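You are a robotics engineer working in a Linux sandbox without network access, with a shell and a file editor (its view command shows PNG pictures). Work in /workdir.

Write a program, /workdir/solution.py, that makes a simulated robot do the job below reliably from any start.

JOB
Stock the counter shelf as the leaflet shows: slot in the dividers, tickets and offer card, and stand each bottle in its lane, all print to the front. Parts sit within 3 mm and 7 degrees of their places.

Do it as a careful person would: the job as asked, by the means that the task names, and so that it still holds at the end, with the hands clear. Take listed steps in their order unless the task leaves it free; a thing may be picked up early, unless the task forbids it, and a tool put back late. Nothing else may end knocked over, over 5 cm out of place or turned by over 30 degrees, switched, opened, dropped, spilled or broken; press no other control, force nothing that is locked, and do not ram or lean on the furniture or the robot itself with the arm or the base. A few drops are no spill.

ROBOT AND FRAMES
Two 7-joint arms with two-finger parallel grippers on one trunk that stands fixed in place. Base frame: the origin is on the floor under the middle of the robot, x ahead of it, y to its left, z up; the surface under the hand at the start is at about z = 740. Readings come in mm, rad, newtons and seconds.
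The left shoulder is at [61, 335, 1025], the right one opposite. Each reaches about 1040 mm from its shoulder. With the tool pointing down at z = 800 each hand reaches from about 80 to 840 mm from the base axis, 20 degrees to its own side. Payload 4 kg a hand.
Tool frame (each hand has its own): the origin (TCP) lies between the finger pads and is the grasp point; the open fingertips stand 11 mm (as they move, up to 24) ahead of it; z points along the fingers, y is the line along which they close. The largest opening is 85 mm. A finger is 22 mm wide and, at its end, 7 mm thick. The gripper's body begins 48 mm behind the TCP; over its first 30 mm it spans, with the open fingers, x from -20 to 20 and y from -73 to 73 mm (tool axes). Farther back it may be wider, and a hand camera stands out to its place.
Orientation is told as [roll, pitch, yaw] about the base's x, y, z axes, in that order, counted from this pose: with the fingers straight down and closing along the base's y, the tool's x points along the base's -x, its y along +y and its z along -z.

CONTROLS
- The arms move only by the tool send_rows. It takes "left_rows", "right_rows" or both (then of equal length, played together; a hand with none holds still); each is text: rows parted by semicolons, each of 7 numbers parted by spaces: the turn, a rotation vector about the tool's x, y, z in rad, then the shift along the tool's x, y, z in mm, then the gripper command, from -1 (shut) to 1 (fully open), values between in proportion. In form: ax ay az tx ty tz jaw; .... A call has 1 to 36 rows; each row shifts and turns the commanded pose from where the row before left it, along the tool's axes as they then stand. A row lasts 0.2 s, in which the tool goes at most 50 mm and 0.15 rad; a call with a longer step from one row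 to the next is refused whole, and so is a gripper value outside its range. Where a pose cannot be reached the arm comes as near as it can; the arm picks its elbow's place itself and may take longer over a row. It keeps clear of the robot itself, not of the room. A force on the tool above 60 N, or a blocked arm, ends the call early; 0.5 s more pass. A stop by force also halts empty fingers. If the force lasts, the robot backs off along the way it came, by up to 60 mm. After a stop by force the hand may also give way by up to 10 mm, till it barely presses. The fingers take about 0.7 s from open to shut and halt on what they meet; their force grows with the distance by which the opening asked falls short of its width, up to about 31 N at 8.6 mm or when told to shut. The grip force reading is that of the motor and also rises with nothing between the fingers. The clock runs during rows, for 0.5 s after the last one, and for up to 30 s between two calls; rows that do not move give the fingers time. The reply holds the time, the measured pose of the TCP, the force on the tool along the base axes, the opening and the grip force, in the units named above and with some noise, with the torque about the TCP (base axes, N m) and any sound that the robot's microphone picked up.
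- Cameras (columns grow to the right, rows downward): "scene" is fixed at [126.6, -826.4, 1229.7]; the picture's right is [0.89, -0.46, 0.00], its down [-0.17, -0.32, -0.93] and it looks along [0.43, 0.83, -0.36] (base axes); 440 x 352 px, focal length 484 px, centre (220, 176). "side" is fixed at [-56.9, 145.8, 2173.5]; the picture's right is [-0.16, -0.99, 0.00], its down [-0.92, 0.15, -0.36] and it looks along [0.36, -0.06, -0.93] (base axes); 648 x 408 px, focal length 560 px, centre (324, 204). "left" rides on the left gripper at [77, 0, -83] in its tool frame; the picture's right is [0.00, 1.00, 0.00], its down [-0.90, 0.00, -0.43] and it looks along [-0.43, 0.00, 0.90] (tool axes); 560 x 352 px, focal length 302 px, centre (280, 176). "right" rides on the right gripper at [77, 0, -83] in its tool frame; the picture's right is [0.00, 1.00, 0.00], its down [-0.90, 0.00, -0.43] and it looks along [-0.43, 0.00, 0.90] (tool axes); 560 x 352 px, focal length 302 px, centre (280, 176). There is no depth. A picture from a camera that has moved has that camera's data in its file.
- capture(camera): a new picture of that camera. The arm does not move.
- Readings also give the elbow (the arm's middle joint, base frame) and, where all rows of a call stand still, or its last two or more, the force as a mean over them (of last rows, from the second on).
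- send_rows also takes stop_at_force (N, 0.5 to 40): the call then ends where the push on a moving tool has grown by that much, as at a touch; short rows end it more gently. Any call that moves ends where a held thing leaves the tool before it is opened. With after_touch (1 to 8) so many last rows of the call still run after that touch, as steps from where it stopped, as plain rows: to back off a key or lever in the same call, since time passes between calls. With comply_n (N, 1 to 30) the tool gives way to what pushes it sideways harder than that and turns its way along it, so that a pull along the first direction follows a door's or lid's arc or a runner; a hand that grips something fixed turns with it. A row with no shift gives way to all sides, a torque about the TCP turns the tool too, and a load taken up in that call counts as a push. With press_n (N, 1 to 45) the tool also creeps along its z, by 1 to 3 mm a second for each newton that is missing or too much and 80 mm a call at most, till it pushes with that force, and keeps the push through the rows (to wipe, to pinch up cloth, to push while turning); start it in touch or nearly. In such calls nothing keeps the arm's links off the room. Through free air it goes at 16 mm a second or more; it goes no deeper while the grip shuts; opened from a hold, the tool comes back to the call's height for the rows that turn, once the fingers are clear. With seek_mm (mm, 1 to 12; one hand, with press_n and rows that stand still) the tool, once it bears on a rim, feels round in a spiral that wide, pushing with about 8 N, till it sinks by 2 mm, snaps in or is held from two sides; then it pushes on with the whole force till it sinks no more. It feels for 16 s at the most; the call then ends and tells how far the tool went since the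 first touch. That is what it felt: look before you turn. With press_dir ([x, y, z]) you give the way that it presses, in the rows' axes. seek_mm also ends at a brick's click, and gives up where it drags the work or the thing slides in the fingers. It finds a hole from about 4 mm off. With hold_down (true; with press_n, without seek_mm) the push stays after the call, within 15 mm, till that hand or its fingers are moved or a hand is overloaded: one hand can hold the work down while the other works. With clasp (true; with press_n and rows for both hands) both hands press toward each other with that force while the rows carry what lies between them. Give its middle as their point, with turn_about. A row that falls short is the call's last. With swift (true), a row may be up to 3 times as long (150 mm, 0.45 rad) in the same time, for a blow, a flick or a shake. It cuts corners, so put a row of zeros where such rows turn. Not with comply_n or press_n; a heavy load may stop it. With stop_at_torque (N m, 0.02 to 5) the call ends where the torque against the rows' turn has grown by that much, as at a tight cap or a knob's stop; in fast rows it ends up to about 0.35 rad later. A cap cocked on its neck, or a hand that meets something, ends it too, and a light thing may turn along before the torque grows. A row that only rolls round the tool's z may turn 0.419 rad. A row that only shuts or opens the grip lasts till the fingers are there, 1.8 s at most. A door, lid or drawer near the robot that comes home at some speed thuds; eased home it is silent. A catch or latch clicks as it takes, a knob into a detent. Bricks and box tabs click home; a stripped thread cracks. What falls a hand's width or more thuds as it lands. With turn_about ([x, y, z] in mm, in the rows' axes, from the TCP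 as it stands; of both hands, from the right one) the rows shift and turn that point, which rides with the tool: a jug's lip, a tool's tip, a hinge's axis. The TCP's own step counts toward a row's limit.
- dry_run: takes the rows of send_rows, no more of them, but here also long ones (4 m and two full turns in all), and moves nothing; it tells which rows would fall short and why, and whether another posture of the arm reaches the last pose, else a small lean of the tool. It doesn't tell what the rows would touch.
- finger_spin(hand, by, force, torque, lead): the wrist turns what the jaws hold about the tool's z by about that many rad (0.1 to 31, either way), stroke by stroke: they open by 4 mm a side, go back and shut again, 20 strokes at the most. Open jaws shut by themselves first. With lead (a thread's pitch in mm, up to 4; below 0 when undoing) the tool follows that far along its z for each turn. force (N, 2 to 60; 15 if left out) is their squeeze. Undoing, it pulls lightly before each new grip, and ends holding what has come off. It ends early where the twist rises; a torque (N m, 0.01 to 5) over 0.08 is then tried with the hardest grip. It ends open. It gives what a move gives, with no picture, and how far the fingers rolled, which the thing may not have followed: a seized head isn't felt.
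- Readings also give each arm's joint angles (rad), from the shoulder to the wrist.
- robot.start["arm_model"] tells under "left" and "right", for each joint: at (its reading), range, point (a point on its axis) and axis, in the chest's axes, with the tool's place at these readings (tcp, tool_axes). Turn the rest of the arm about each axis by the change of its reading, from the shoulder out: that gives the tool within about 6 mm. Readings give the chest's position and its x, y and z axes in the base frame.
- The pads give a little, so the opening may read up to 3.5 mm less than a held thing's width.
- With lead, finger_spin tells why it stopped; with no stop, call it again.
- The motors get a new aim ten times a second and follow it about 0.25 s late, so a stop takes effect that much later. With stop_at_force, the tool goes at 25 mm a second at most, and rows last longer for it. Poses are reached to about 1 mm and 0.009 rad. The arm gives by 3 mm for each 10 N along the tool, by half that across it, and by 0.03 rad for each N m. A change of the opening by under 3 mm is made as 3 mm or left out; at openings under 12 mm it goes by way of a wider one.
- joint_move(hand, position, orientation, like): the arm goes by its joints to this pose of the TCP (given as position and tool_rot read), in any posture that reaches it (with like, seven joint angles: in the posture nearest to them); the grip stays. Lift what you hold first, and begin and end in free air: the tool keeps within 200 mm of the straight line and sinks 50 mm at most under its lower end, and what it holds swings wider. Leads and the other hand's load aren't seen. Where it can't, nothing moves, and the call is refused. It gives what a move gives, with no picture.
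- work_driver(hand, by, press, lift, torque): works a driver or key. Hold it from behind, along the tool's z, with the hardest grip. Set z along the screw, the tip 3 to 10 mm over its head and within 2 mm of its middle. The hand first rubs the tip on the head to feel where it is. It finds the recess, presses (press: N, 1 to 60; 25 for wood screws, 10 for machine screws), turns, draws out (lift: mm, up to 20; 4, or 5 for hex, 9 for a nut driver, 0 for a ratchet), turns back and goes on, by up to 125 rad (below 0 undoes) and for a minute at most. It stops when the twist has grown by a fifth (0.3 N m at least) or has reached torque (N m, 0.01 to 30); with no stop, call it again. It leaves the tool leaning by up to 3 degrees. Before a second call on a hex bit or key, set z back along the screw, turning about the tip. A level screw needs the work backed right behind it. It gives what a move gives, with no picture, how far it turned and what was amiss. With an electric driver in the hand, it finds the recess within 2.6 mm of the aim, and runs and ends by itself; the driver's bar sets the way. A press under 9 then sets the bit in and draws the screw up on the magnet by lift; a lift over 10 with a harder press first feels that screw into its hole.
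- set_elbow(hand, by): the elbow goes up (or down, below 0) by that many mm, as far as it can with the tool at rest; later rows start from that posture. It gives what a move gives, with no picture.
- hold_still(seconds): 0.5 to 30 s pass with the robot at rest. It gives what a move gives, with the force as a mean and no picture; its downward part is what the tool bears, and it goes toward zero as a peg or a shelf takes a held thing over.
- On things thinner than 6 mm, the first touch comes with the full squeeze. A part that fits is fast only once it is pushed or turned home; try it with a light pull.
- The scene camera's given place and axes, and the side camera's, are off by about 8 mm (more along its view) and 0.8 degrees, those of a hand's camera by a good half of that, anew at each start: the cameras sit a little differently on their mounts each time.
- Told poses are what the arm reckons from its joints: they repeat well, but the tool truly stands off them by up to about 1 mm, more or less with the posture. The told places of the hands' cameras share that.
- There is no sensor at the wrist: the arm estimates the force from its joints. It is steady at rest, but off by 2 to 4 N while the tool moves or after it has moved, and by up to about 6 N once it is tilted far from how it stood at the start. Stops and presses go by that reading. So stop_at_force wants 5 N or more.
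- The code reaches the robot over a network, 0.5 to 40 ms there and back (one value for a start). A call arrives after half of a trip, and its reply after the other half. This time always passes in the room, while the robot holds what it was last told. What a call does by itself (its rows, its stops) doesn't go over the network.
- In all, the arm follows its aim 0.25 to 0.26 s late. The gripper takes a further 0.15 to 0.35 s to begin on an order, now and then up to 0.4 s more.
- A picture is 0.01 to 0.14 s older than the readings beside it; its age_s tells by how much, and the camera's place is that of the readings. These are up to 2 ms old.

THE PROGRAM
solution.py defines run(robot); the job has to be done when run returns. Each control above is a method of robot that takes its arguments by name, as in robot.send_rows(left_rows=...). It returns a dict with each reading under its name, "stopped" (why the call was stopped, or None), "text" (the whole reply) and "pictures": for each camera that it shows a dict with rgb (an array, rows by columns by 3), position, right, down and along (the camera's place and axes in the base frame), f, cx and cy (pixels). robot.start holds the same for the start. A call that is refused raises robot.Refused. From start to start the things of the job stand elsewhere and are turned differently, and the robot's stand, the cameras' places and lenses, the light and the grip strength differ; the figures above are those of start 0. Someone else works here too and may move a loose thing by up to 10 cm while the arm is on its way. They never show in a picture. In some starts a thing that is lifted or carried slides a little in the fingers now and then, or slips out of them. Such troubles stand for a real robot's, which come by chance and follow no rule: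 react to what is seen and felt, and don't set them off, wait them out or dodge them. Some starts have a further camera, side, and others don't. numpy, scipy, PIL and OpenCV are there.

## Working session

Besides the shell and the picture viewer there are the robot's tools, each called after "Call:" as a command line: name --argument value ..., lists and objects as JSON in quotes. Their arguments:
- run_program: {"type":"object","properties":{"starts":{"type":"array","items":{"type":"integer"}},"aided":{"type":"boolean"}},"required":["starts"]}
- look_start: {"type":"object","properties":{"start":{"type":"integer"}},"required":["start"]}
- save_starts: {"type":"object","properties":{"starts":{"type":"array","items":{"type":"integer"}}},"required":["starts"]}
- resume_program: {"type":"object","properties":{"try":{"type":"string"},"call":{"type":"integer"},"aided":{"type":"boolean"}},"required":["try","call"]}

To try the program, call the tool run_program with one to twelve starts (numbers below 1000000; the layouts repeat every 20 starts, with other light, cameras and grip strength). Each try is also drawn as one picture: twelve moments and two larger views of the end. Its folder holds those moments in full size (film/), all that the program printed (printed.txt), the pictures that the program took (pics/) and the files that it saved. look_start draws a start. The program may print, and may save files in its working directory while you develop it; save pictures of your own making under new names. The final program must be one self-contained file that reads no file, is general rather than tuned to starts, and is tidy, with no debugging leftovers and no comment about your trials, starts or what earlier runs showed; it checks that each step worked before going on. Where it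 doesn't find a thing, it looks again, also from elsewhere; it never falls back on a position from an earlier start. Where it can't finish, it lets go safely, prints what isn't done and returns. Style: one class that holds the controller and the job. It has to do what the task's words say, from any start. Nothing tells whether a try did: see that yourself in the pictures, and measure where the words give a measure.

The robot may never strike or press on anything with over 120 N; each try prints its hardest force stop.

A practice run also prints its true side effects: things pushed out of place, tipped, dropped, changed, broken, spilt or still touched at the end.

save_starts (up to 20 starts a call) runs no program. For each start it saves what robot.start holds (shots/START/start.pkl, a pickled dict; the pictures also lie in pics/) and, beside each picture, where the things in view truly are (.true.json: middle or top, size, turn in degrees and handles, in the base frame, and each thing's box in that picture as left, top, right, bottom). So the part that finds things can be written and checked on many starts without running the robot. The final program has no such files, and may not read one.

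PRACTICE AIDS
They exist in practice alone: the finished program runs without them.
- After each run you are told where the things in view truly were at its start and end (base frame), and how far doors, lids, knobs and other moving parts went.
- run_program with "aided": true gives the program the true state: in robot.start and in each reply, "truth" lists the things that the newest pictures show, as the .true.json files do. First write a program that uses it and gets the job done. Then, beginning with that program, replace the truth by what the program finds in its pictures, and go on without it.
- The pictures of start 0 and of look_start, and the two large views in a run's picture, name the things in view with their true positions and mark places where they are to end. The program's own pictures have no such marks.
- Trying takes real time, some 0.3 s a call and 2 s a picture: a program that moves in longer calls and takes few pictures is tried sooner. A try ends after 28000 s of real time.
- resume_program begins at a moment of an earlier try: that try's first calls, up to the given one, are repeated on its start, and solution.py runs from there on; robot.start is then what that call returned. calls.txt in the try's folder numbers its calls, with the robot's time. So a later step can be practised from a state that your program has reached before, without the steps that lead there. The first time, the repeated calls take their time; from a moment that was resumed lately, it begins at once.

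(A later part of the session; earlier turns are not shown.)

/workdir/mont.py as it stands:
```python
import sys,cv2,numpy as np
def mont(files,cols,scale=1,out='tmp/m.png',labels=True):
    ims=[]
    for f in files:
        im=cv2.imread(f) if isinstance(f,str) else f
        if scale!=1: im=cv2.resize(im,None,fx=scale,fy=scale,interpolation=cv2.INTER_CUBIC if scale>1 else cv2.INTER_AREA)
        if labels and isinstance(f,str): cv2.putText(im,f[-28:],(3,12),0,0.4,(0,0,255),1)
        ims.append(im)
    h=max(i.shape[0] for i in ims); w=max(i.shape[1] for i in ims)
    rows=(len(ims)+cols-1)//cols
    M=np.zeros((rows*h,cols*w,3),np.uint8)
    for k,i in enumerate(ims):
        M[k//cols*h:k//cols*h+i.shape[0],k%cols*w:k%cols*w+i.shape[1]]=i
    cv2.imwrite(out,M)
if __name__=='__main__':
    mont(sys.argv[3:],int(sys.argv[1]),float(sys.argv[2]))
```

View /workdir/tmp/m1.png

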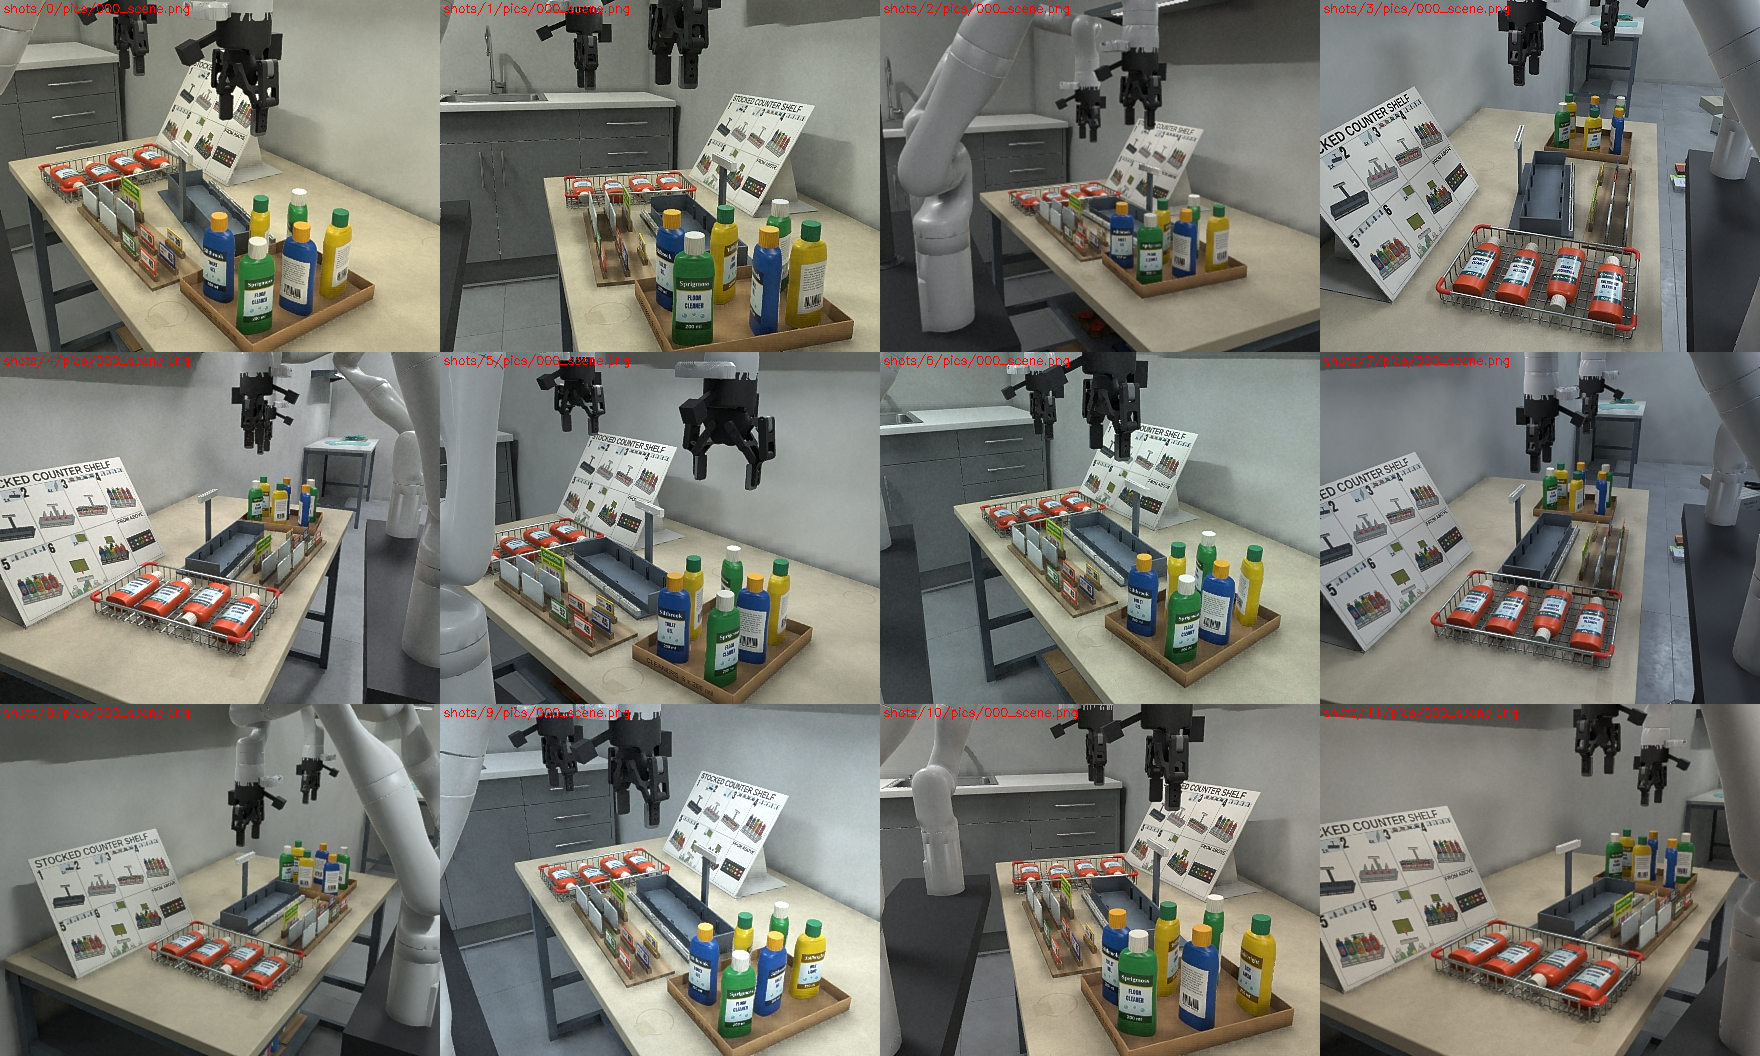

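View /workdir/tmp/m2.png

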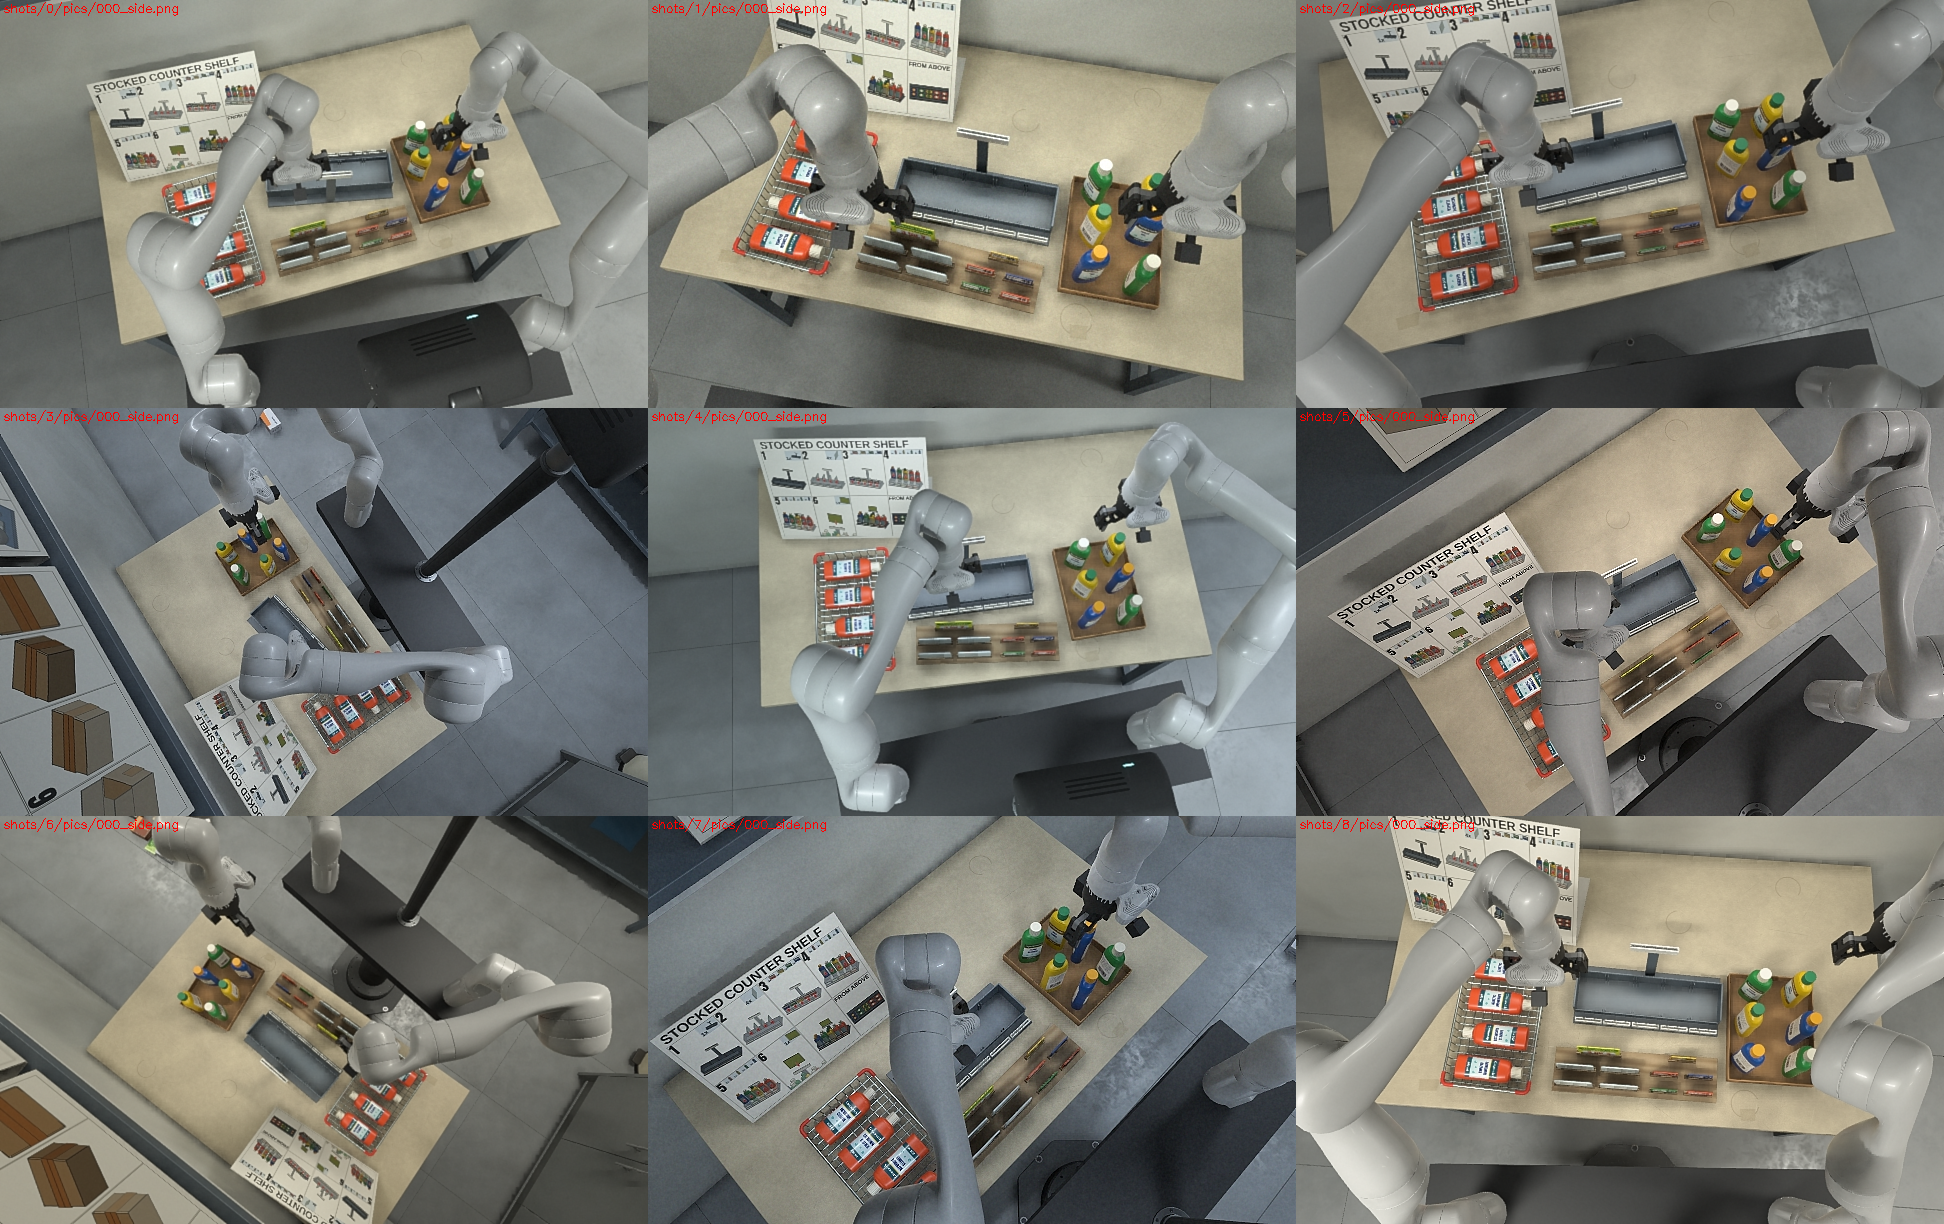

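```bash
cd /workdir; cat > truth.py <<'E'
import json,glob
def truth(s):
    out={}
    for f in glob.glob(f'shots/{s}/pics/*.true.json'):
        for t in json.load(open(f))['things']:
            out[(t['name'],tuple(t['centre']))]=t
    return [out[k] for k in sorted(out)]
if __name__=='__main__':
    import pickle
    for s in range(20):
        d=pickle.load(open(f'shots/{s}/start.pkl','rb'))
        print('==',s,d['left_position'],d['right_position'],d['chest position'],list(d['pictures']), d['pictures']['left']['f'],d['pictures']['right']['f'])
        last=None
        for t in truth(s):
            if t['name']!=last: print('\n ' if last else ' ',t['name'],t['size'],end=': '); last=t['name']
            print([int(v) for v in t['centre']],int(t['yaw']),t['tilt'] or '',end='; ')
        print()
E
python3 truth.py | head -c 29000
```

```text
== 0 [443.6, 121.9, 1071.3] [478.6, -256.9, 1047.6] [-0.2, 0.2, 1024.9] ['scene', 'right', 'left', 'side'] 301.6 301.6
  counter shelf [346.0, 148.0, 174.0]: [577, 26, 827] 85 ; 
  shelf divider [84.0, 3.0, 56.0]: [340, 150, 776] -84 ; [351, 49, 776] -84 ; [377, 155, 776] -84 ; [388, 53, 776] -84 ; 
  shelf ticket [56.0, 2.0, 40.0]: [362, -52, 768] -84 ; [370, -132, 768] -84 ; [399, -48, 768] -84 ; [408, -128, 768] -84 ; [441, -84, 768] -84 ; 
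  small dish liquid bottle [56.0, 33.0, 150.0]: [546, -216, 819] -130 ; 
  small floor cleaner bottle [56.0, 33.0, 150.0]: [463, -338, 819] -9 ; [621, -224, 819] -119 ; 
  small toilet gel bottle [56.0, 33.0, 150.0]: [452, -243, 819] -64 ; [547, -329, 819] 116 ; 
  special offer card [95.0, 2.0, 78.0]: [421, 108, 787] -84 ; 
== 1 [431.4, 158.6, 1059.3] [466.9, -278.6, 1088.0] [0.0, -0.0, 1024.8] ['scene', 'right', 'left', 'side'] 301.6 301.6
  counter shelf [346.0, 148.0, 174.0]: [620, 19, 827] -94 ; 
  shelf divider [84.0, 3.0, 56.0]: [429, 91, 776] -96 ; [440, 192, 776] -96 ; [466, 86, 776] -96 ; [478, 188, 776] -96 ; 
  shelf ticket [56.0, 2.0, 40.0]: [409, -90, 768] -96 ; [418, -11, 768] -96 ; [447, -95, 768] -96 ; [455, -15, 768] -96 ; [489, -59, 768] -96 ; 
  small dish liquid bottle [56.0, 33.0, 150.0]: [569, -234, 819] 37 ; 
  small floor cleaner bottle [56.0, 33.0, 150.0]: [480, -326, 819] -18 ; [665, -232, 819] -146 ; 
  small toilet gel bottle [56.0, 33.0, 150.0]: [484, -230, 819] -73 ; [582, -335, 819] -103 ; 
  special offer card [95.0, 2.0, 78.0]: [510, 133, 787] -96 ; 
== 2 [519.6, 161.4, 992.0] [466.5, -279.4, 1077.6] [0.2, -0.0, 1024.8] ['scene', 'right', 'left', 'side'] 301.6 301.6
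  counter shelf [346.0, 148.0, 174.0]: [596, 27, 827] -85 ; 
  shelf divider [84.0, 3.0, 56.0]: [381, 161, 776] -88 ; [384, 59, 776] -88 ; [419, 162, 776] -88 ; [422, 60, 776] -88 ; 
  shelf ticket [56.0, 2.0, 40.0]: [387, -43, 768] -88 ; [389, -123, 768] -88 ; [425, -42, 768] -88 ; [427, -122, 768] -88 ; [464, -81, 768] -88 ; 
  small dish liquid bottle [56.0, 33.0, 150.0]: [549, -241, 819] 41 ; 
  small floor cleaner bottle [56.0, 33.0, 150.0]: [466, -338, 819] -14 ; [634, -240, 819] -124 ; 
  small toilet gel bottle [56.0, 33.0, 150.0]: [449, -236, 819] -24 ; [551, -337, 819] 111 ; 
  special offer card [95.0, 2.0, 78.0]: [458, 112, 787] -88 ; 
== 3 [541.8, 41.9, 1072.9] [435.9, -324.2, 1088.9] [0.0, -0.0, 1024.9] ['scene', 'right', 'left', 'side'] 301.6 301.6
  counter shelf [346.0, 148.0, 174.0]: [519, -35, 827] -77 ; 
  shelf divider [84.0, 3.0, 56.0]: [303, 84, 776] -86 ; [310, -18, 776] -86 ; [341, 87, 776] -86 ; [348, -15, 776] -86 ; 
  shelf ticket [56.0, 2.0, 40.0]: [323, -199, 768] -86 ; [355, -117, 768] -86 ; [361, -196, 768] -86 ; [396, -154, 768] -86 ; 
  small dish liquid bottle [56.0, 33.0, 150.0]: [455, -310, 819] -140 ; [560, -425, 819] -168 ; 
  small floor cleaner bottle [56.0, 33.0, 150.0]: [396, -450, 819] 86 ; [556, -329, 819] -123 ; 
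  small toilet gel bottle [56.0, 33.0, 150.0]: [386, -336, 819] -68 ; [475, -428, 819] 112 ; 
  special offer card [95.0, 2.0, 78.0]: [382, 39, 787] -86 ; 
== 4 [449.1, 98.3, 1063.6] [530.6, -334.2, 993.5] [0.2, 0.2, 1025.0] ['scene', 'right', 'left', 'side'] 301.6 301.6
  counter shelf [346.0, 148.0, 174.0]: [528, 38, 827] -94 ; 
  shelf divider [84.0, 3.0, 56.0]: [334, 60, 776] -100 ; [351, 160, 776] -100 ; [371, 53, 776] -100 ; [389, 154, 776] -100 ; 
  shelf ticket [56.0, 2.0, 40.0]: [302, -119, 768] -100 ; [316, -41, 768] -100 ; [340, -126, 768] -100 ; [353, -47, 768] -100 ; [384, -93, 768] -100 ; 
  small dish liquid bottle [56.0, 33.0, 150.0]: [451, -261, 819] 38 ; 
  small floor cleaner bottle [56.0, 33.0, 150.0]: [363, -355, 819] -17 ; [536, -264, 819] -127 ; 
  small toilet gel bottle [56.0, 33.0, 150.0]: [366, -259, 819] -72 ; [448, -357, 819] 108 ; 
  special offer card [95.0, 2.0, 78.0]: [417, 97, 787] -100 ; 
== 5 [542.8, 21.7, 1076.8] [449.8, -436.5, 1052.3] [-0.1, -0.1, 1024.9] ['scene', 'right', 'left', 'side'] 301.6 301.6
  counter shelf [346.0, 148.0, 174.0]: [559, -101, 827] -103 ; 
  shelf divider [84.0, 3.0, 56.0]: [345, -59, 776] -95 ; [355, 43, 776] -95 ; [383, -63, 776] -95 ; [392, 39, 776] -95 ; 
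  shelf ticket [56.0, 2.0, 40.0]: [328, -240, 768] -95 ; [335, -161, 768] -95 ; [366, -244, 768] -95 ; [373, -164, 768] -95 ; [407, -208, 768] -95 ; 
  small dish liquid bottle [56.0, 33.0, 150.0]: [480, -360, 819] -158 ; 
  small floor cleaner bottle [56.0, 33.0, 150.0]: [402, -482, 819] -14 ; [570, -382, 819] -124 ; 
  small toilet gel bottle [56.0, 33.0, 150.0]: [400, -386, 819] -69 ; [487, -480, 819] 111 ; 
  special offer card [95.0, 2.0, 78.0]: [425, -15, 787] -95 ; 
== 6 [505.6, 198.0, 1031.5] [461.5, -287.3, 1085.9] [0.2, -0.0, 1024.8] ['scene', 'right', 'left', 'side'] 301.6 301.6
  counter shelf [346.0, 148.0, 174.0]: [631, 41, 827] -87 ; 
  shelf divider [84.0, 3.0, 56.0]: [407, 127, 776] -83 ; [419, 26, 776] -83 ; [445, 131, 776] -83 ; [457, 30, 776] -83 ; 
  shelf ticket [56.0, 2.0, 40.0]: [431, -76, 768] -83 ; [441, -155, 768] -83 ; [469, -71, 768] -83 ; [478, -151, 768] -83 ; [511, -107, 768] -83 ; 
  small dish liquid bottle [56.0, 33.0, 150.0]: [612, -271, 819] 54 ; 
  small floor cleaner bottle [56.0, 33.0, 150.0]: [551, -384, 819] -1 ; [694, -251, 819] -111 ; 
  small toilet gel bottle [56.0, 33.0, 150.0]: [529, -291, 819] -56 ; [634, -364, 819] 124 ; 
  special offer card [95.0, 2.0, 78.0]: [489, 85, 787] -83 ; 
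== 7 [528.1, 128.5, 1012.5] [486.4, -243.1, 1031.2] [-0.1, -0.0, 1024.7] ['scene', 'right', 'left', 'side'] 301.6 301.6
  counter shelf [346.0, 148.0, 174.0]: [548, 54, 827] -90 ; 
  shelf divider [84.0, 3.0, 56.0]: [340, 172, 776] -88 ; [343, 70, 776] -88 ; [378, 173, 776] -88 ; [381, 71, 776] -88 ; 
  shelf ticket [56.0, 2.0, 40.0]: [346, -32, 768] -88 ; [348, -112, 768] -88 ; [383, -31, 768] -88 ; [386, -111, 768] -88 ; [423, -70, 768] -88 ; 
  small dish liquid bottle [56.0, 33.0, 150.0]: [514, -222, 819] 71 ; 
  small floor cleaner bottle [56.0, 33.0, 150.0]: [440, -341, 819] -14 ; [607, -241, 819] -124 ; 
  small toilet gel bottle [56.0, 33.0, 150.0]: [437, -245, 819] -69 ; [525, -339, 819] 111 ; 
  special offer card [95.0, 2.0, 78.0]: [417, 123, 787] -88 ; 
== 8 [513.9, 176.5, 1026.3] [546.0, -403.8, 1041.7] [0.1, 0.2, 1024.8] ['scene', 'right', 'left', 'side'] 301.6 301.6
  counter shelf [346.0, 148.0, 174.0]: [551, -21, 827] -95 ; 
  shelf divider [84.0, 3.0, 56.0]: [336, 45, 776] -93 ; [342, 147, 776] -93 ; [374, 43, 776] -93 ; [380, 144, 776] -93 ; 
  shelf ticket [56.0, 2.0, 40.0]: [326, -137, 768] -93 ; [330, -57, 768] -93 ; [364, -139, 768] -93 ; [368, -59, 768] -93 ; [404, -101, 768] -93 ; 
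  small dish liquid bottle [56.0, 33.0, 150.0]: [490, -248, 819] 10 ; 
  small floor cleaner bottle [56.0, 33.0, 150.0]: [395, -354, 819] -18 ; [569, -267, 819] -128 ; 
  small toilet gel bottle [56.0, 33.0, 150.0]: [402, -242, 819] 39 ; [472, -367, 819] -14 ; 
  special offer card [95.0, 2.0, 78.0]: [415, 91, 787] -93 ; 
== 9 [427.9, 168.6, 1069.9] [424.3, -175.0, 1085.4] [-0.1, -0.2, 1024.9] ['scene', 'right', 'left', 'side'] 301.6 301.6
  counter shelf [346.0, 148.0, 174.0]: [647, 17, 827] -97 ; 
  shelf divider [84.0, 3.0, 56.0]: [447, 75, 776] -95 ; [457, 176, 776] -95 ; [485, 71, 776] -95 ; [495, 173, 776] -95 ; 
  shelf ticket [56.0, 2.0, 40.0]: [430, -106, 768] -95 ; [438, -27, 768] -95 ; [468, -110, 768] -95 ; [475, -30, 768] -95 ; [509, -74, 768] -95 ; 
  small dish liquid bottle [56.0, 33.0, 150.0]: [597, -255, 819] 36 ; 
  small floor cleaner bottle [56.0, 33.0, 150.0]: [506, -345, 819] -19 ; [682, -260, 819] -129 ; 
  small toilet gel bottle [56.0, 33.0, 150.0]: [512, -249, 819] -74 ; [592, -333, 819] 6 ; 
  special offer card [95.0, 2.0, 78.0]: [528, 118, 787] -95 ; 
== 10 [444.4, 117.5, 1052.7] [504.4, -204.6, 1048.9] [0.2, -0.0, 1024.8] ['scene', 'right', 'left', 'side'] 301.6 301.6
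  counter shelf [346.0, 148.0, 174.0]: [506, 52, 827] -84 ; 
  shelf divider [84.0, 3.0, 56.0]: [287, 143, 776] -81 ; [302, 42, 776] -81 ; [324, 149, 776] -81 ; [340, 48, 776] -81 ; 
  shelf ticket [56.0, 2.0, 40.0]: [318, -58, 768] -81 ; [330, -137, 768] -81 ; [356, -53, 768] -81 ; [368, -132, 768] -81 ; [399, -86, 768] -81 ; 
  small dish liquid bottle [56.0, 33.0, 150.0]: [503, -253, 819] 51 ; 
  small floor cleaner bottle [56.0, 33.0, 150.0]: [432, -350, 819] -26 ; [586, -237, 819] -114 ; 
  small toilet gel bottle [56.0, 33.0, 150.0]: [419, -270, 819] -59 ; [521, -348, 819] 121 ; 
  special offer card [95.0, 2.0, 78.0]: [370, 104, 787] -81 ; 
== 11 [448.1, 105.0, 1095.1] [479.6, -256.5, 997.0] [0.2, 0.2, 1024.7] ['scene', 'right', 'left', 'side'] 301.6 301.6
  counter shelf [346.0, 148.0, 174.0]: [503, 23, 827] -87 ; 
  shelf divider [84.0, 3.0, 56.0]: [306, 137, 776] -87 ; [311, 35, 776] -87 ; [344, 138, 776] -87 ; [349, 37, 776] -87 ; 
  shelf ticket [56.0, 2.0, 40.0]: [316, -67, 768] -87 ; [320, -147, 768] -87 ; [354, -65, 768] -87 ; [358, -145, 768] -87 ; [394, -104, 768] -87 ; 
  small dish liquid bottle [56.0, 33.0, 150.0]: [499, -256, 819] 45 ; 
  small floor cleaner bottle [56.0, 33.0, 150.0]: [413, -369, 819] 11 ; [584, -249, 819] -120 ; 
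  small toilet gel bottle [56.0, 33.0, 150.0]: [414, -263, 819] -65 ; [507, -351, 819] 115 ; 
  special offer card [95.0, 2.0, 78.0]: [385, 89, 787] -87 ; 
== 12 [373.6, 38.6, 1023.8] [490.5, -390.8, 1034.7] [-0.1, 0.2, 1024.7] ['scene', 'right', 'left', 'side'] 301.6 301.6
  counter shelf [346.0, 148.0, 174.0]: [576, -69, 827] -88 ; 
  shelf divider [84.0, 3.0, 56.0]: [374, 18, 776] -96 ; [385, 119, 776] -96 ; [412, 14, 776] -96 ; [423, 115, 776] -96 ; 
  shelf ticket [56.0, 2.0, 40.0]: [355, -163, 768] -96 ; [364, -84, 768] -96 ; [393, -167, 768] -96 ; [402, -88, 768] -96 ; [435, -132, 768] -96 ; 
  small dish liquid bottle [56.0, 33.0, 150.0]: [509, -315, 819] 37 ; 
  small floor cleaner bottle [56.0, 33.0, 150.0]: [419, -407, 819] -18 ; [589, -328, 819] 56 ; 
  small toilet gel bottle [56.0, 33.0, 150.0]: [424, -311, 819] -73 ; [504, -411, 819] 107 ; 
  special offer card [95.0, 2.0, 78.0]: [455, 60, 787] -96 ; 
== 13 [451.9, 83.3, 1039.6] [454.3, -299.9, 1070.9] [0.1, 0.0, 1024.8] ['scene', 'right', 'left', 'side'] 301.6 301.6
  counter shelf [346.0, 148.0, 174.0]: [519, -15, 827] -101 ; 
  shelf divider [84.0, 3.0, 56.0]: [331, 55, 776] -97 ; [343, 156, 776] -97 ; [368, 51, 776] -97 ; [380, 152, 776] -97 ; 
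  shelf ticket [56.0, 2.0, 40.0]: [310, -126, 768] -97 ; [319, -46, 768] -97 ; [347, -130, 768] -97 ; [357, -51, 768] -97 ; [390, -95, 768] -97 ; 
  small dish liquid bottle [56.0, 33.0, 150.0]: [466, -274, 819] 38 ; 
  small floor cleaner bottle [56.0, 33.0, 150.0]: [380, -382, 819] -29 ; [551, -277, 819] -127 ; 
  small toilet gel bottle [56.0, 33.0, 150.0]: [381, -271, 819] -72 ; [461, -357, 819] -81 ; 
  special offer card [95.0, 2.0, 78.0]: [412, 97, 787] -97 ; 
== 14 [502.3, 207.4, 1003.1] [498.3, -217.4, 1060.6] [0.0, 0.0, 1024.9] ['scene', 'right', 'left', 'side'] 301.6 301.6
  counter shelf [346.0, 148.0, 174.0]: [557, 57, 827] -80 ; 
  shelf divider [84.0, 3.0, 56.0]: [332, 202, 776] -89 ; [334, 100, 776] -89 ; [370, 203, 776] -89 ; [372, 101, 776] -89 ; 
  shelf ticket [56.0, 2.0, 40.0]: [337, -2, 768] -89 ; [338, -82, 768] -89 ; [375, -1, 768] -89 ; [376, -81, 768] -89 ; [413, -41, 768] -89 ; 
  small dish liquid bottle [56.0, 33.0, 150.0]: [507, -215, 819] 46 ; 
  small floor cleaner bottle [56.0, 33.0, 150.0]: [432, -300, 819] 156 ; [592, -207, 819] -119 ; 
  small toilet gel bottle [56.0, 33.0, 150.0]: [428, -210, 819] 79 ; [517, -311, 819] 116 ; 
  special offer card [95.0, 2.0, 78.0]: [409, 152, 787] -89 ; 
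== 15 [530.4, 118.0, 1011.8] [493.7, -227.2, 1059.8] [-0.1, 0.0, 1024.8] ['scene', 'right', 'left', 'side'] 301.6 301.6
  counter shelf [346.0, 148.0, 174.0]: [502, 32, 827] -96 ; 
  shelf divider [84.0, 3.0, 56.0]: [293, 64, 776] -95 ; [302, 166, 776] -95 ; [331, 61, 776] -95 ; [339, 163, 776] -95 ; 
  shelf ticket [56.0, 2.0, 40.0]: [279, -117, 768] -95 ; [285, -37, 768] -95 ; [317, -120, 768] -95 ; [323, -40, 768] -95 ; [358, -83, 768] -95 ; 
  small dish liquid bottle [56.0, 33.0, 150.0]: [431, -274, 819] -6 ; 
  small floor cleaner bottle [56.0, 33.0, 150.0]: [326, -349, 819] -23 ; [517, -287, 819] 73 ; 
  small toilet gel bottle [56.0, 33.0, 150.0]: [331, -263, 819] 175 ; [410, -360, 819] 102 ; 
  special offer card [95.0, 2.0, 78.0]: [373, 109, 787] -95 ; 
== 16 [419.7, 187.6, 1094.8] [401.8, -223.3, 1099.8] [0.1, 0.2, 1024.8] ['scene', 'right', 'left', 'side'] 301.6 301.6
  counter shelf [346.0, 148.0, 174.0]: [634, 38, 827] -84 ; 
  shelf divider [84.0, 3.0, 56.0]: [414, 179, 776] -89 ; [416, 77, 776] -89 ; [452, 180, 776] -89 ; [454, 78, 776] -89 ; 
  shelf ticket [56.0, 2.0, 40.0]: [418, -25, 768] -89 ; [420, -105, 768] -89 ; [456, -24, 768] -89 ; [458, -104, 768] -89 ; [495, -63, 768] -89 ; 
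  small dish liquid bottle [56.0, 33.0, 150.0]: [594, -230, 819] 42 ; 
  small floor cleaner bottle [56.0, 33.0, 150.0]: [513, -329, 819] -13 ; [679, -227, 819] -123 ; 
  small toilet gel bottle [56.0, 33.0, 150.0]: [511, -220, 819] 99 ; [615, -319, 819] 108 ; 
  special offer card [95.0, 2.0, 78.0]: [491, 130, 787] -89 ; 
== 17 [489.7, 235.0, 1038.2] [493.9, -226.3, 997.3] [0.0, 0.0, 1024.8] ['scene', 'right', 'left', 'side'] 301.6 301.6
  counter shelf [346.0, 148.0, 174.0]: [477, 80, 827] -97 ; 
  shelf divider [84.0, 3.0, 56.0]: [262, 223, 776] -88 ; [265, 121, 776] -88 ; [300, 224, 776] -88 ; [303, 122, 776] -88 ; 
  shelf ticket [56.0, 2.0, 40.0]: [268, 19, 768] -88 ; [271, -61, 768] -88 ; [306, 20, 768] -88 ; [309, -60, 768] -88 ; [346, -19, 768] -88 ; 
  small dish liquid bottle [56.0, 33.0, 150.0]: [418, -182, 819] 41 ; 
  small floor cleaner bottle [56.0, 33.0, 150.0]: [337, -292, 819] 22 ; [503, -181, 819] -124 ; 
  small toilet gel bottle [56.0, 33.0, 150.0]: [333, -183, 819] -69 ; [419, -278, 819] 111 ; 
  special offer card [95.0, 2.0, 78.0]: [340, 174, 787] -88 ; 
== 18 [519.2, 158.8, 1020.0] [493.0, -229.3, 1066.1] [-0.2, -0.2, 1024.7] ['scene', 'right', 'left', 'side'] 301.6 301.6
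  counter shelf [346.0, 148.0, 174.0]: [637, 32, 827] -88 ; 
  shelf divider [84.0, 3.0, 56.0]: [437, 139, 776] -87 ; [442, 37, 776] -87 ; [475, 141, 776] -87 ; [480, 39, 776] -87 ; 
  shelf ticket [56.0, 2.0, 40.0]: [447, -65, 768] -87 ; [451, -145, 768] -87 ; [485, -63, 768] -87 ; [489, -143, 768] -87 ; [525, -101, 768] -87 ; 
  small dish liquid bottle [56.0, 33.0, 150.0]: [621, -275, 819] 50 ; 
  small floor cleaner bottle [56.0, 33.0, 150.0]: [554, -384, 819] -5 ; [705, -260, 819] -115 ; 
  small toilet gel bottle [56.0, 33.0, 150.0]: [535, -306, 819] -57 ; [637, -369, 819] 120 ; 
  special offer card [95.0, 2.0, 78.0]: [516, 92, 787] -87 ; 
== 19 [433.5, 153.1, 1056.3] [513.7, -275.8, 1025.4] [0.0, 0.1, 1024.8] ['scene', 'right', 'left', 'side'] 301.6 301.6
  counter shelf [346.0, 148.0, 174.0]: [594, 31, 827] -89 ; 
  shelf divider [84.0, 3.0, 56.0]: [362, 150, 776] -84 ; [373, 49, 776] -84 ; [400, 154, 776] -84 ; [410, 53, 776] -84 ; 
  shelf ticket [56.0, 2.0, 40.0]: [384, -53, 768] -84 ; [392, -132, 768] -84 ; [421, -49, 768] -84 ; [430, -128, 768] -84 ; [463, -85, 768] -84 ; 
  small dish liquid bottle [56.0, 33.0, 150.0]: [537, -261, 819] -31 ; 
  small floor cleaner bottle [56.0, 33.0, 150.0]: [474, -334, 819] 151 ; [642, -270, 819] -160 ; 
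  small toilet gel bottle [56.0, 33.0, 150.0]: [463, -256, 819] -69 ; [550, -350, 819] 111 ; 
  special offer card [95.0, 2.0, 78.0]: [443, 107, 787] -84 ; 
```

```bash
cd /workdir; python3 mont.py 3 1 $(for i in 1 2 3 4 5 6 7 8 9 10 11 12; do echo shots/$i/pics/000_left.png; done); cp tmp/m.png tmp/m1.png;  python3 -c "
import cv2
im=cv2.imread('shots/7/pics/000_scene.png'); cv2.imwrite('tmp/m2.png',cv2.resize(im,None,fx=4,fy=4,interpolation=cv2.INTER_CUBIC))"
```

```text
(no output)
```

View /workdir/tmp/m1.png

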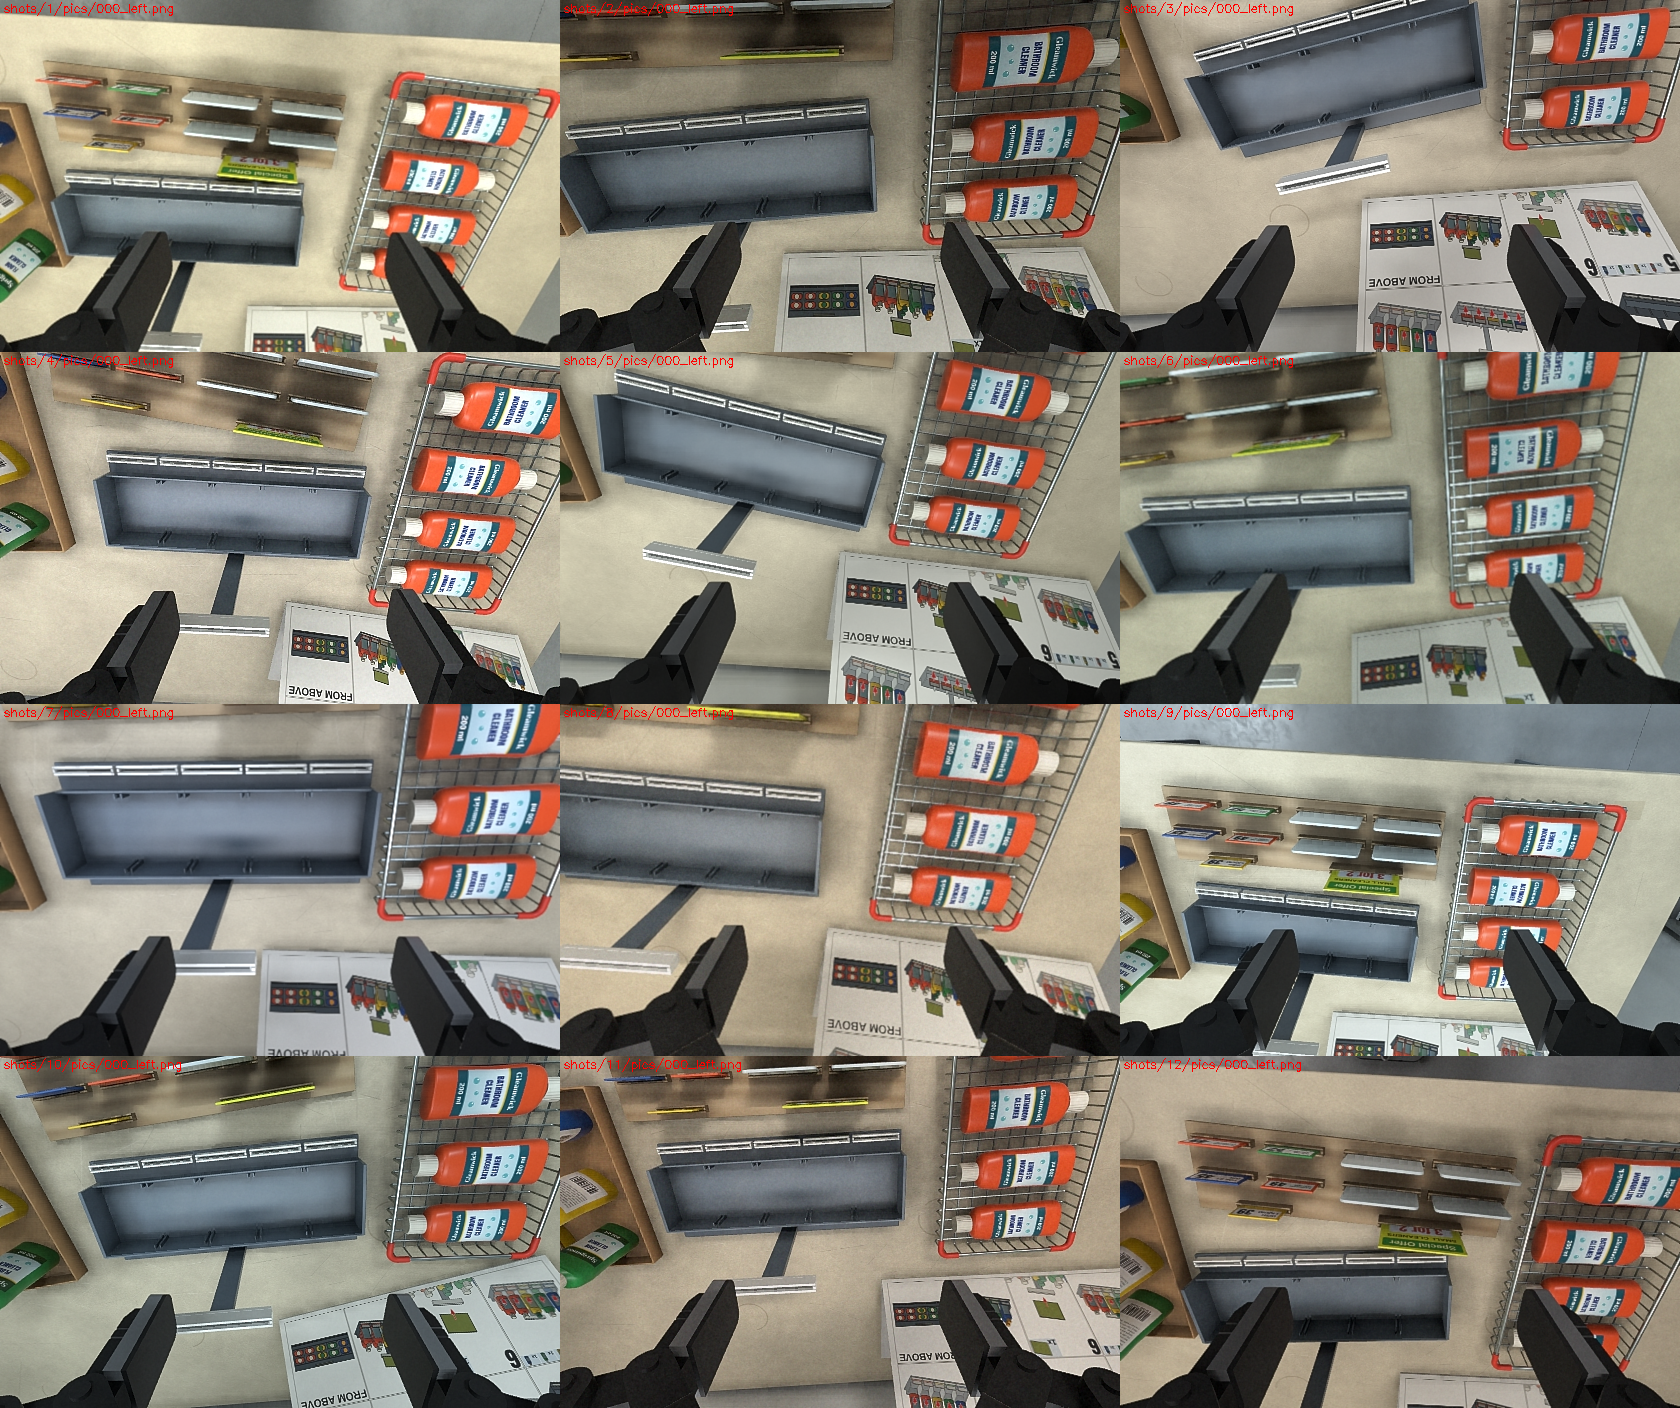

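Call:
look_start --start 1

```text
t: 0.0
left_position: [431.4, 158.6, 1059.3]
left_tool_rot: [0.0, -0.002, 0.0]
left_ft_force: [0.0, 0.0, 0.0]
left_torque: [0.0, 0.0, 0.0]
left_grip_width: 85.3
left_gripper_force: 0.0
left_joint angles: [-0.127, 0.333, -0.777, 1.515, 0.236, 1.389, 2.478]
left_elbow: [191.1, 354.1, 1424.1]
right_position: [466.9, -278.6, 1088.0]
right_tool_rot: [0.0, 0.0, 0.0]
right_ft_force: [0.0, 0.0, 0.0]
right_torque: [0.0, 0.0, 0.0]
right_grip_width: 85.3
right_gripper_force: 0.1
right_joint angles: [-0.658, 0.489, -1.267, 1.428, 0.466, 1.557, 2.564]
right_elbow: [205.8, -455.0, 1399.1]
chest position: [0.0, -0.0, 1024.8]
chest axes: [[1.0, 0.0005, 0.0], [-0.0005, 1.0, 0.0], [0.0, 0.0, 1.0]]
pictures: runs/002_start1/pics/000_scene.png, runs/002_start1/pics/000_right.png, runs/002_start1/pics/000_left.png, runs/002_start1/pics/000_side.png
```

```bash
cd /workdir; cat > base.py <<'E'
import numpy as np, cv2, pickle, time, os
from scipy.spatial.transform import Rotation as Rot
R0=np.diag([-1.,1.,-1.])
CAMP=np.array([77.,0,-83.]); CAMA=np.array([-0.429,0,0.9033])
def ori(roll=0,pitch=0,yaw=0):
    return Rot.from_euler('xyz',[roll,pitch,yaw],degrees=True).as_matrix()@R0
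class Ex:
    def __init__(s,robot):
        s.r=robot; s.last=robot.start; s.jaw={'left':1,'right':1}; s.shots=[]
    def pose(s,h):
        return np.array(s.last[h+'_position'],float), Rot.from_euler('xyz',s.last[h+'_tool_rot']).as_matrix()@R0
    def rows(s,h,way,step=45,turn=0.14,jaw=None):
        p,R=s.pose(h); out=[]
        if jaw is not None: s.jaw[h]=jaw
        for q,Q in way:
            q=np.array(q,float); rv=Rot.from_matrix(R.T@Q).as_rotvec()
            n=max(1,int(np.ceil(max(np.linalg.norm(q-p)/step,np.linalg.norm(rv)/turn))))
            d=(q-p)/n
            for i in range(n):
                out.append(' '.join('%.5f'%v for v in [*(rv/n),*(R.T@d),s.jaw[h]]))
                R=R@Rot.from_rotvec(rv/n).as_matrix()
            p=q
        return out
    def go(s,h,*way,step=45,turn=0.14,jaw=None,**kw):
        rows=s.rows(h,way,step,turn,jaw)
        for i in range(0,len(rows),36):
            s.last=s.r.send_rows(**{h+'_rows':';'.join(rows[i:i+36])},**kw)
            if s.last['stopped']: print('STOP',s.last['stopped']); break
        p,R=s.pose(h)
        print(h,'t',s.last['t'],'err',np.round(p-way[-1][0],1),np.round(np.degrees(Rot.from_matrix(R@way[-1][1].T).as_rotvec()),2),'F',s.last[h+'_ft_force'],'w',s.last[h+'_grip_width'],s.last[h+'_joint angles'])
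    def snap(s,h,tag=''):
        r=s.r.capture(camera=h)
        d=dict(r['pictures'][h]); d['tag']=tag; d['hand']=h; d['reply']={k:v for k,v in r.items() if k!='pictures'}
        s.shots.append(d); return d
    def view(s,h,target,dist,R,tag=''):
        p=np.array(target,float)-R@(CAMA*dist+CAMP)
        s.go(h,(p,R)); return s.snap(h,tag)
    def save(s):
        pickle.dump(s.shots,open('shots.pkl','wb'))
E
cat > e1.py <<'E'
def run(robot):
    e=Ex(robot)
    print([m for m in dir(robot)], os.getcwd())
    for t in robot.start['truth']: print(t)
    L='left'
    e.go(L,([480,300,1080],ori(0,-30,0)))
    d=e.snap(L); print(d['reply'])
    e.go(L,([640,330,1030],ori(0,-35,0))); e.snap(L)
    e.go(L,([700,250,990],ori(0,-35,0))); e.snap(L)
    e.go(L,([700,400,990],ori(0,-35,0))); e.snap(L)
    e.go(L,([690,400,900],ori(0,-35,0))); e.snap(L)
    e.go(L,([690,250,900],ori(0,-35,0))); d=e.snap(L); print(d['reply'])
    e.go(L,([500,100,1050],ori()))
    S=np.array([620,19,780.])
    e.go(L,([560,19,960],ori(0,25,-4))); e.snap(L)
    e.go(L,([560,19,900],ori(0,0,-4))); e.snap(L)
    e.go(L,([590,100,850],ori(0,0,-4))); e.snap(L)
    e.go(L,([560,100,830],ori(0,0,-4))); e.snap(L)
    e.go(L,([530,19,900],ori(0,-30,-4))); e.snap(L)
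    e.go(L,([620,19,980],ori(0,-30,-4))); e.snap(L)
    e.go(L,([680,19,960],ori(0,0,-4))); d=e.snap(L); print(d['reply'])
    e.go(L,([680,19,960],ori(0,25,-4))); e.snap(L)
    e.go(L,([680,60,960],ori(0,0,-94))); e.snap(L)
    e.go(L,([600,100,900],ori(0,0,-94))); e.snap(L)
    e.go(L,([470,100,900],ori(0,0,-94))); e.snap(L)
    e.go(L,([450,-40,870],ori(0,0,-94))); e.snap(L)
    e.go(L,([450,-40,870],ori(0,0,-4))); e.snap(L)
    e.go(L,([400,-40,850],ori(0,-30,-4))); e.snap(L)
    e.go(L,([400,130,870],ori(0,-30,-4))); e.snap(L)
    e.go(L,([450,130,880],ori(0,0,-4))); e.snap(L)
    e.go(L,([520,330,950],ori(0,0,-4))); d=e.snap(L); print(d['reply'])
    e.save()
E
cat base.py e1.py > solution.py
```

```text
(no output)
```

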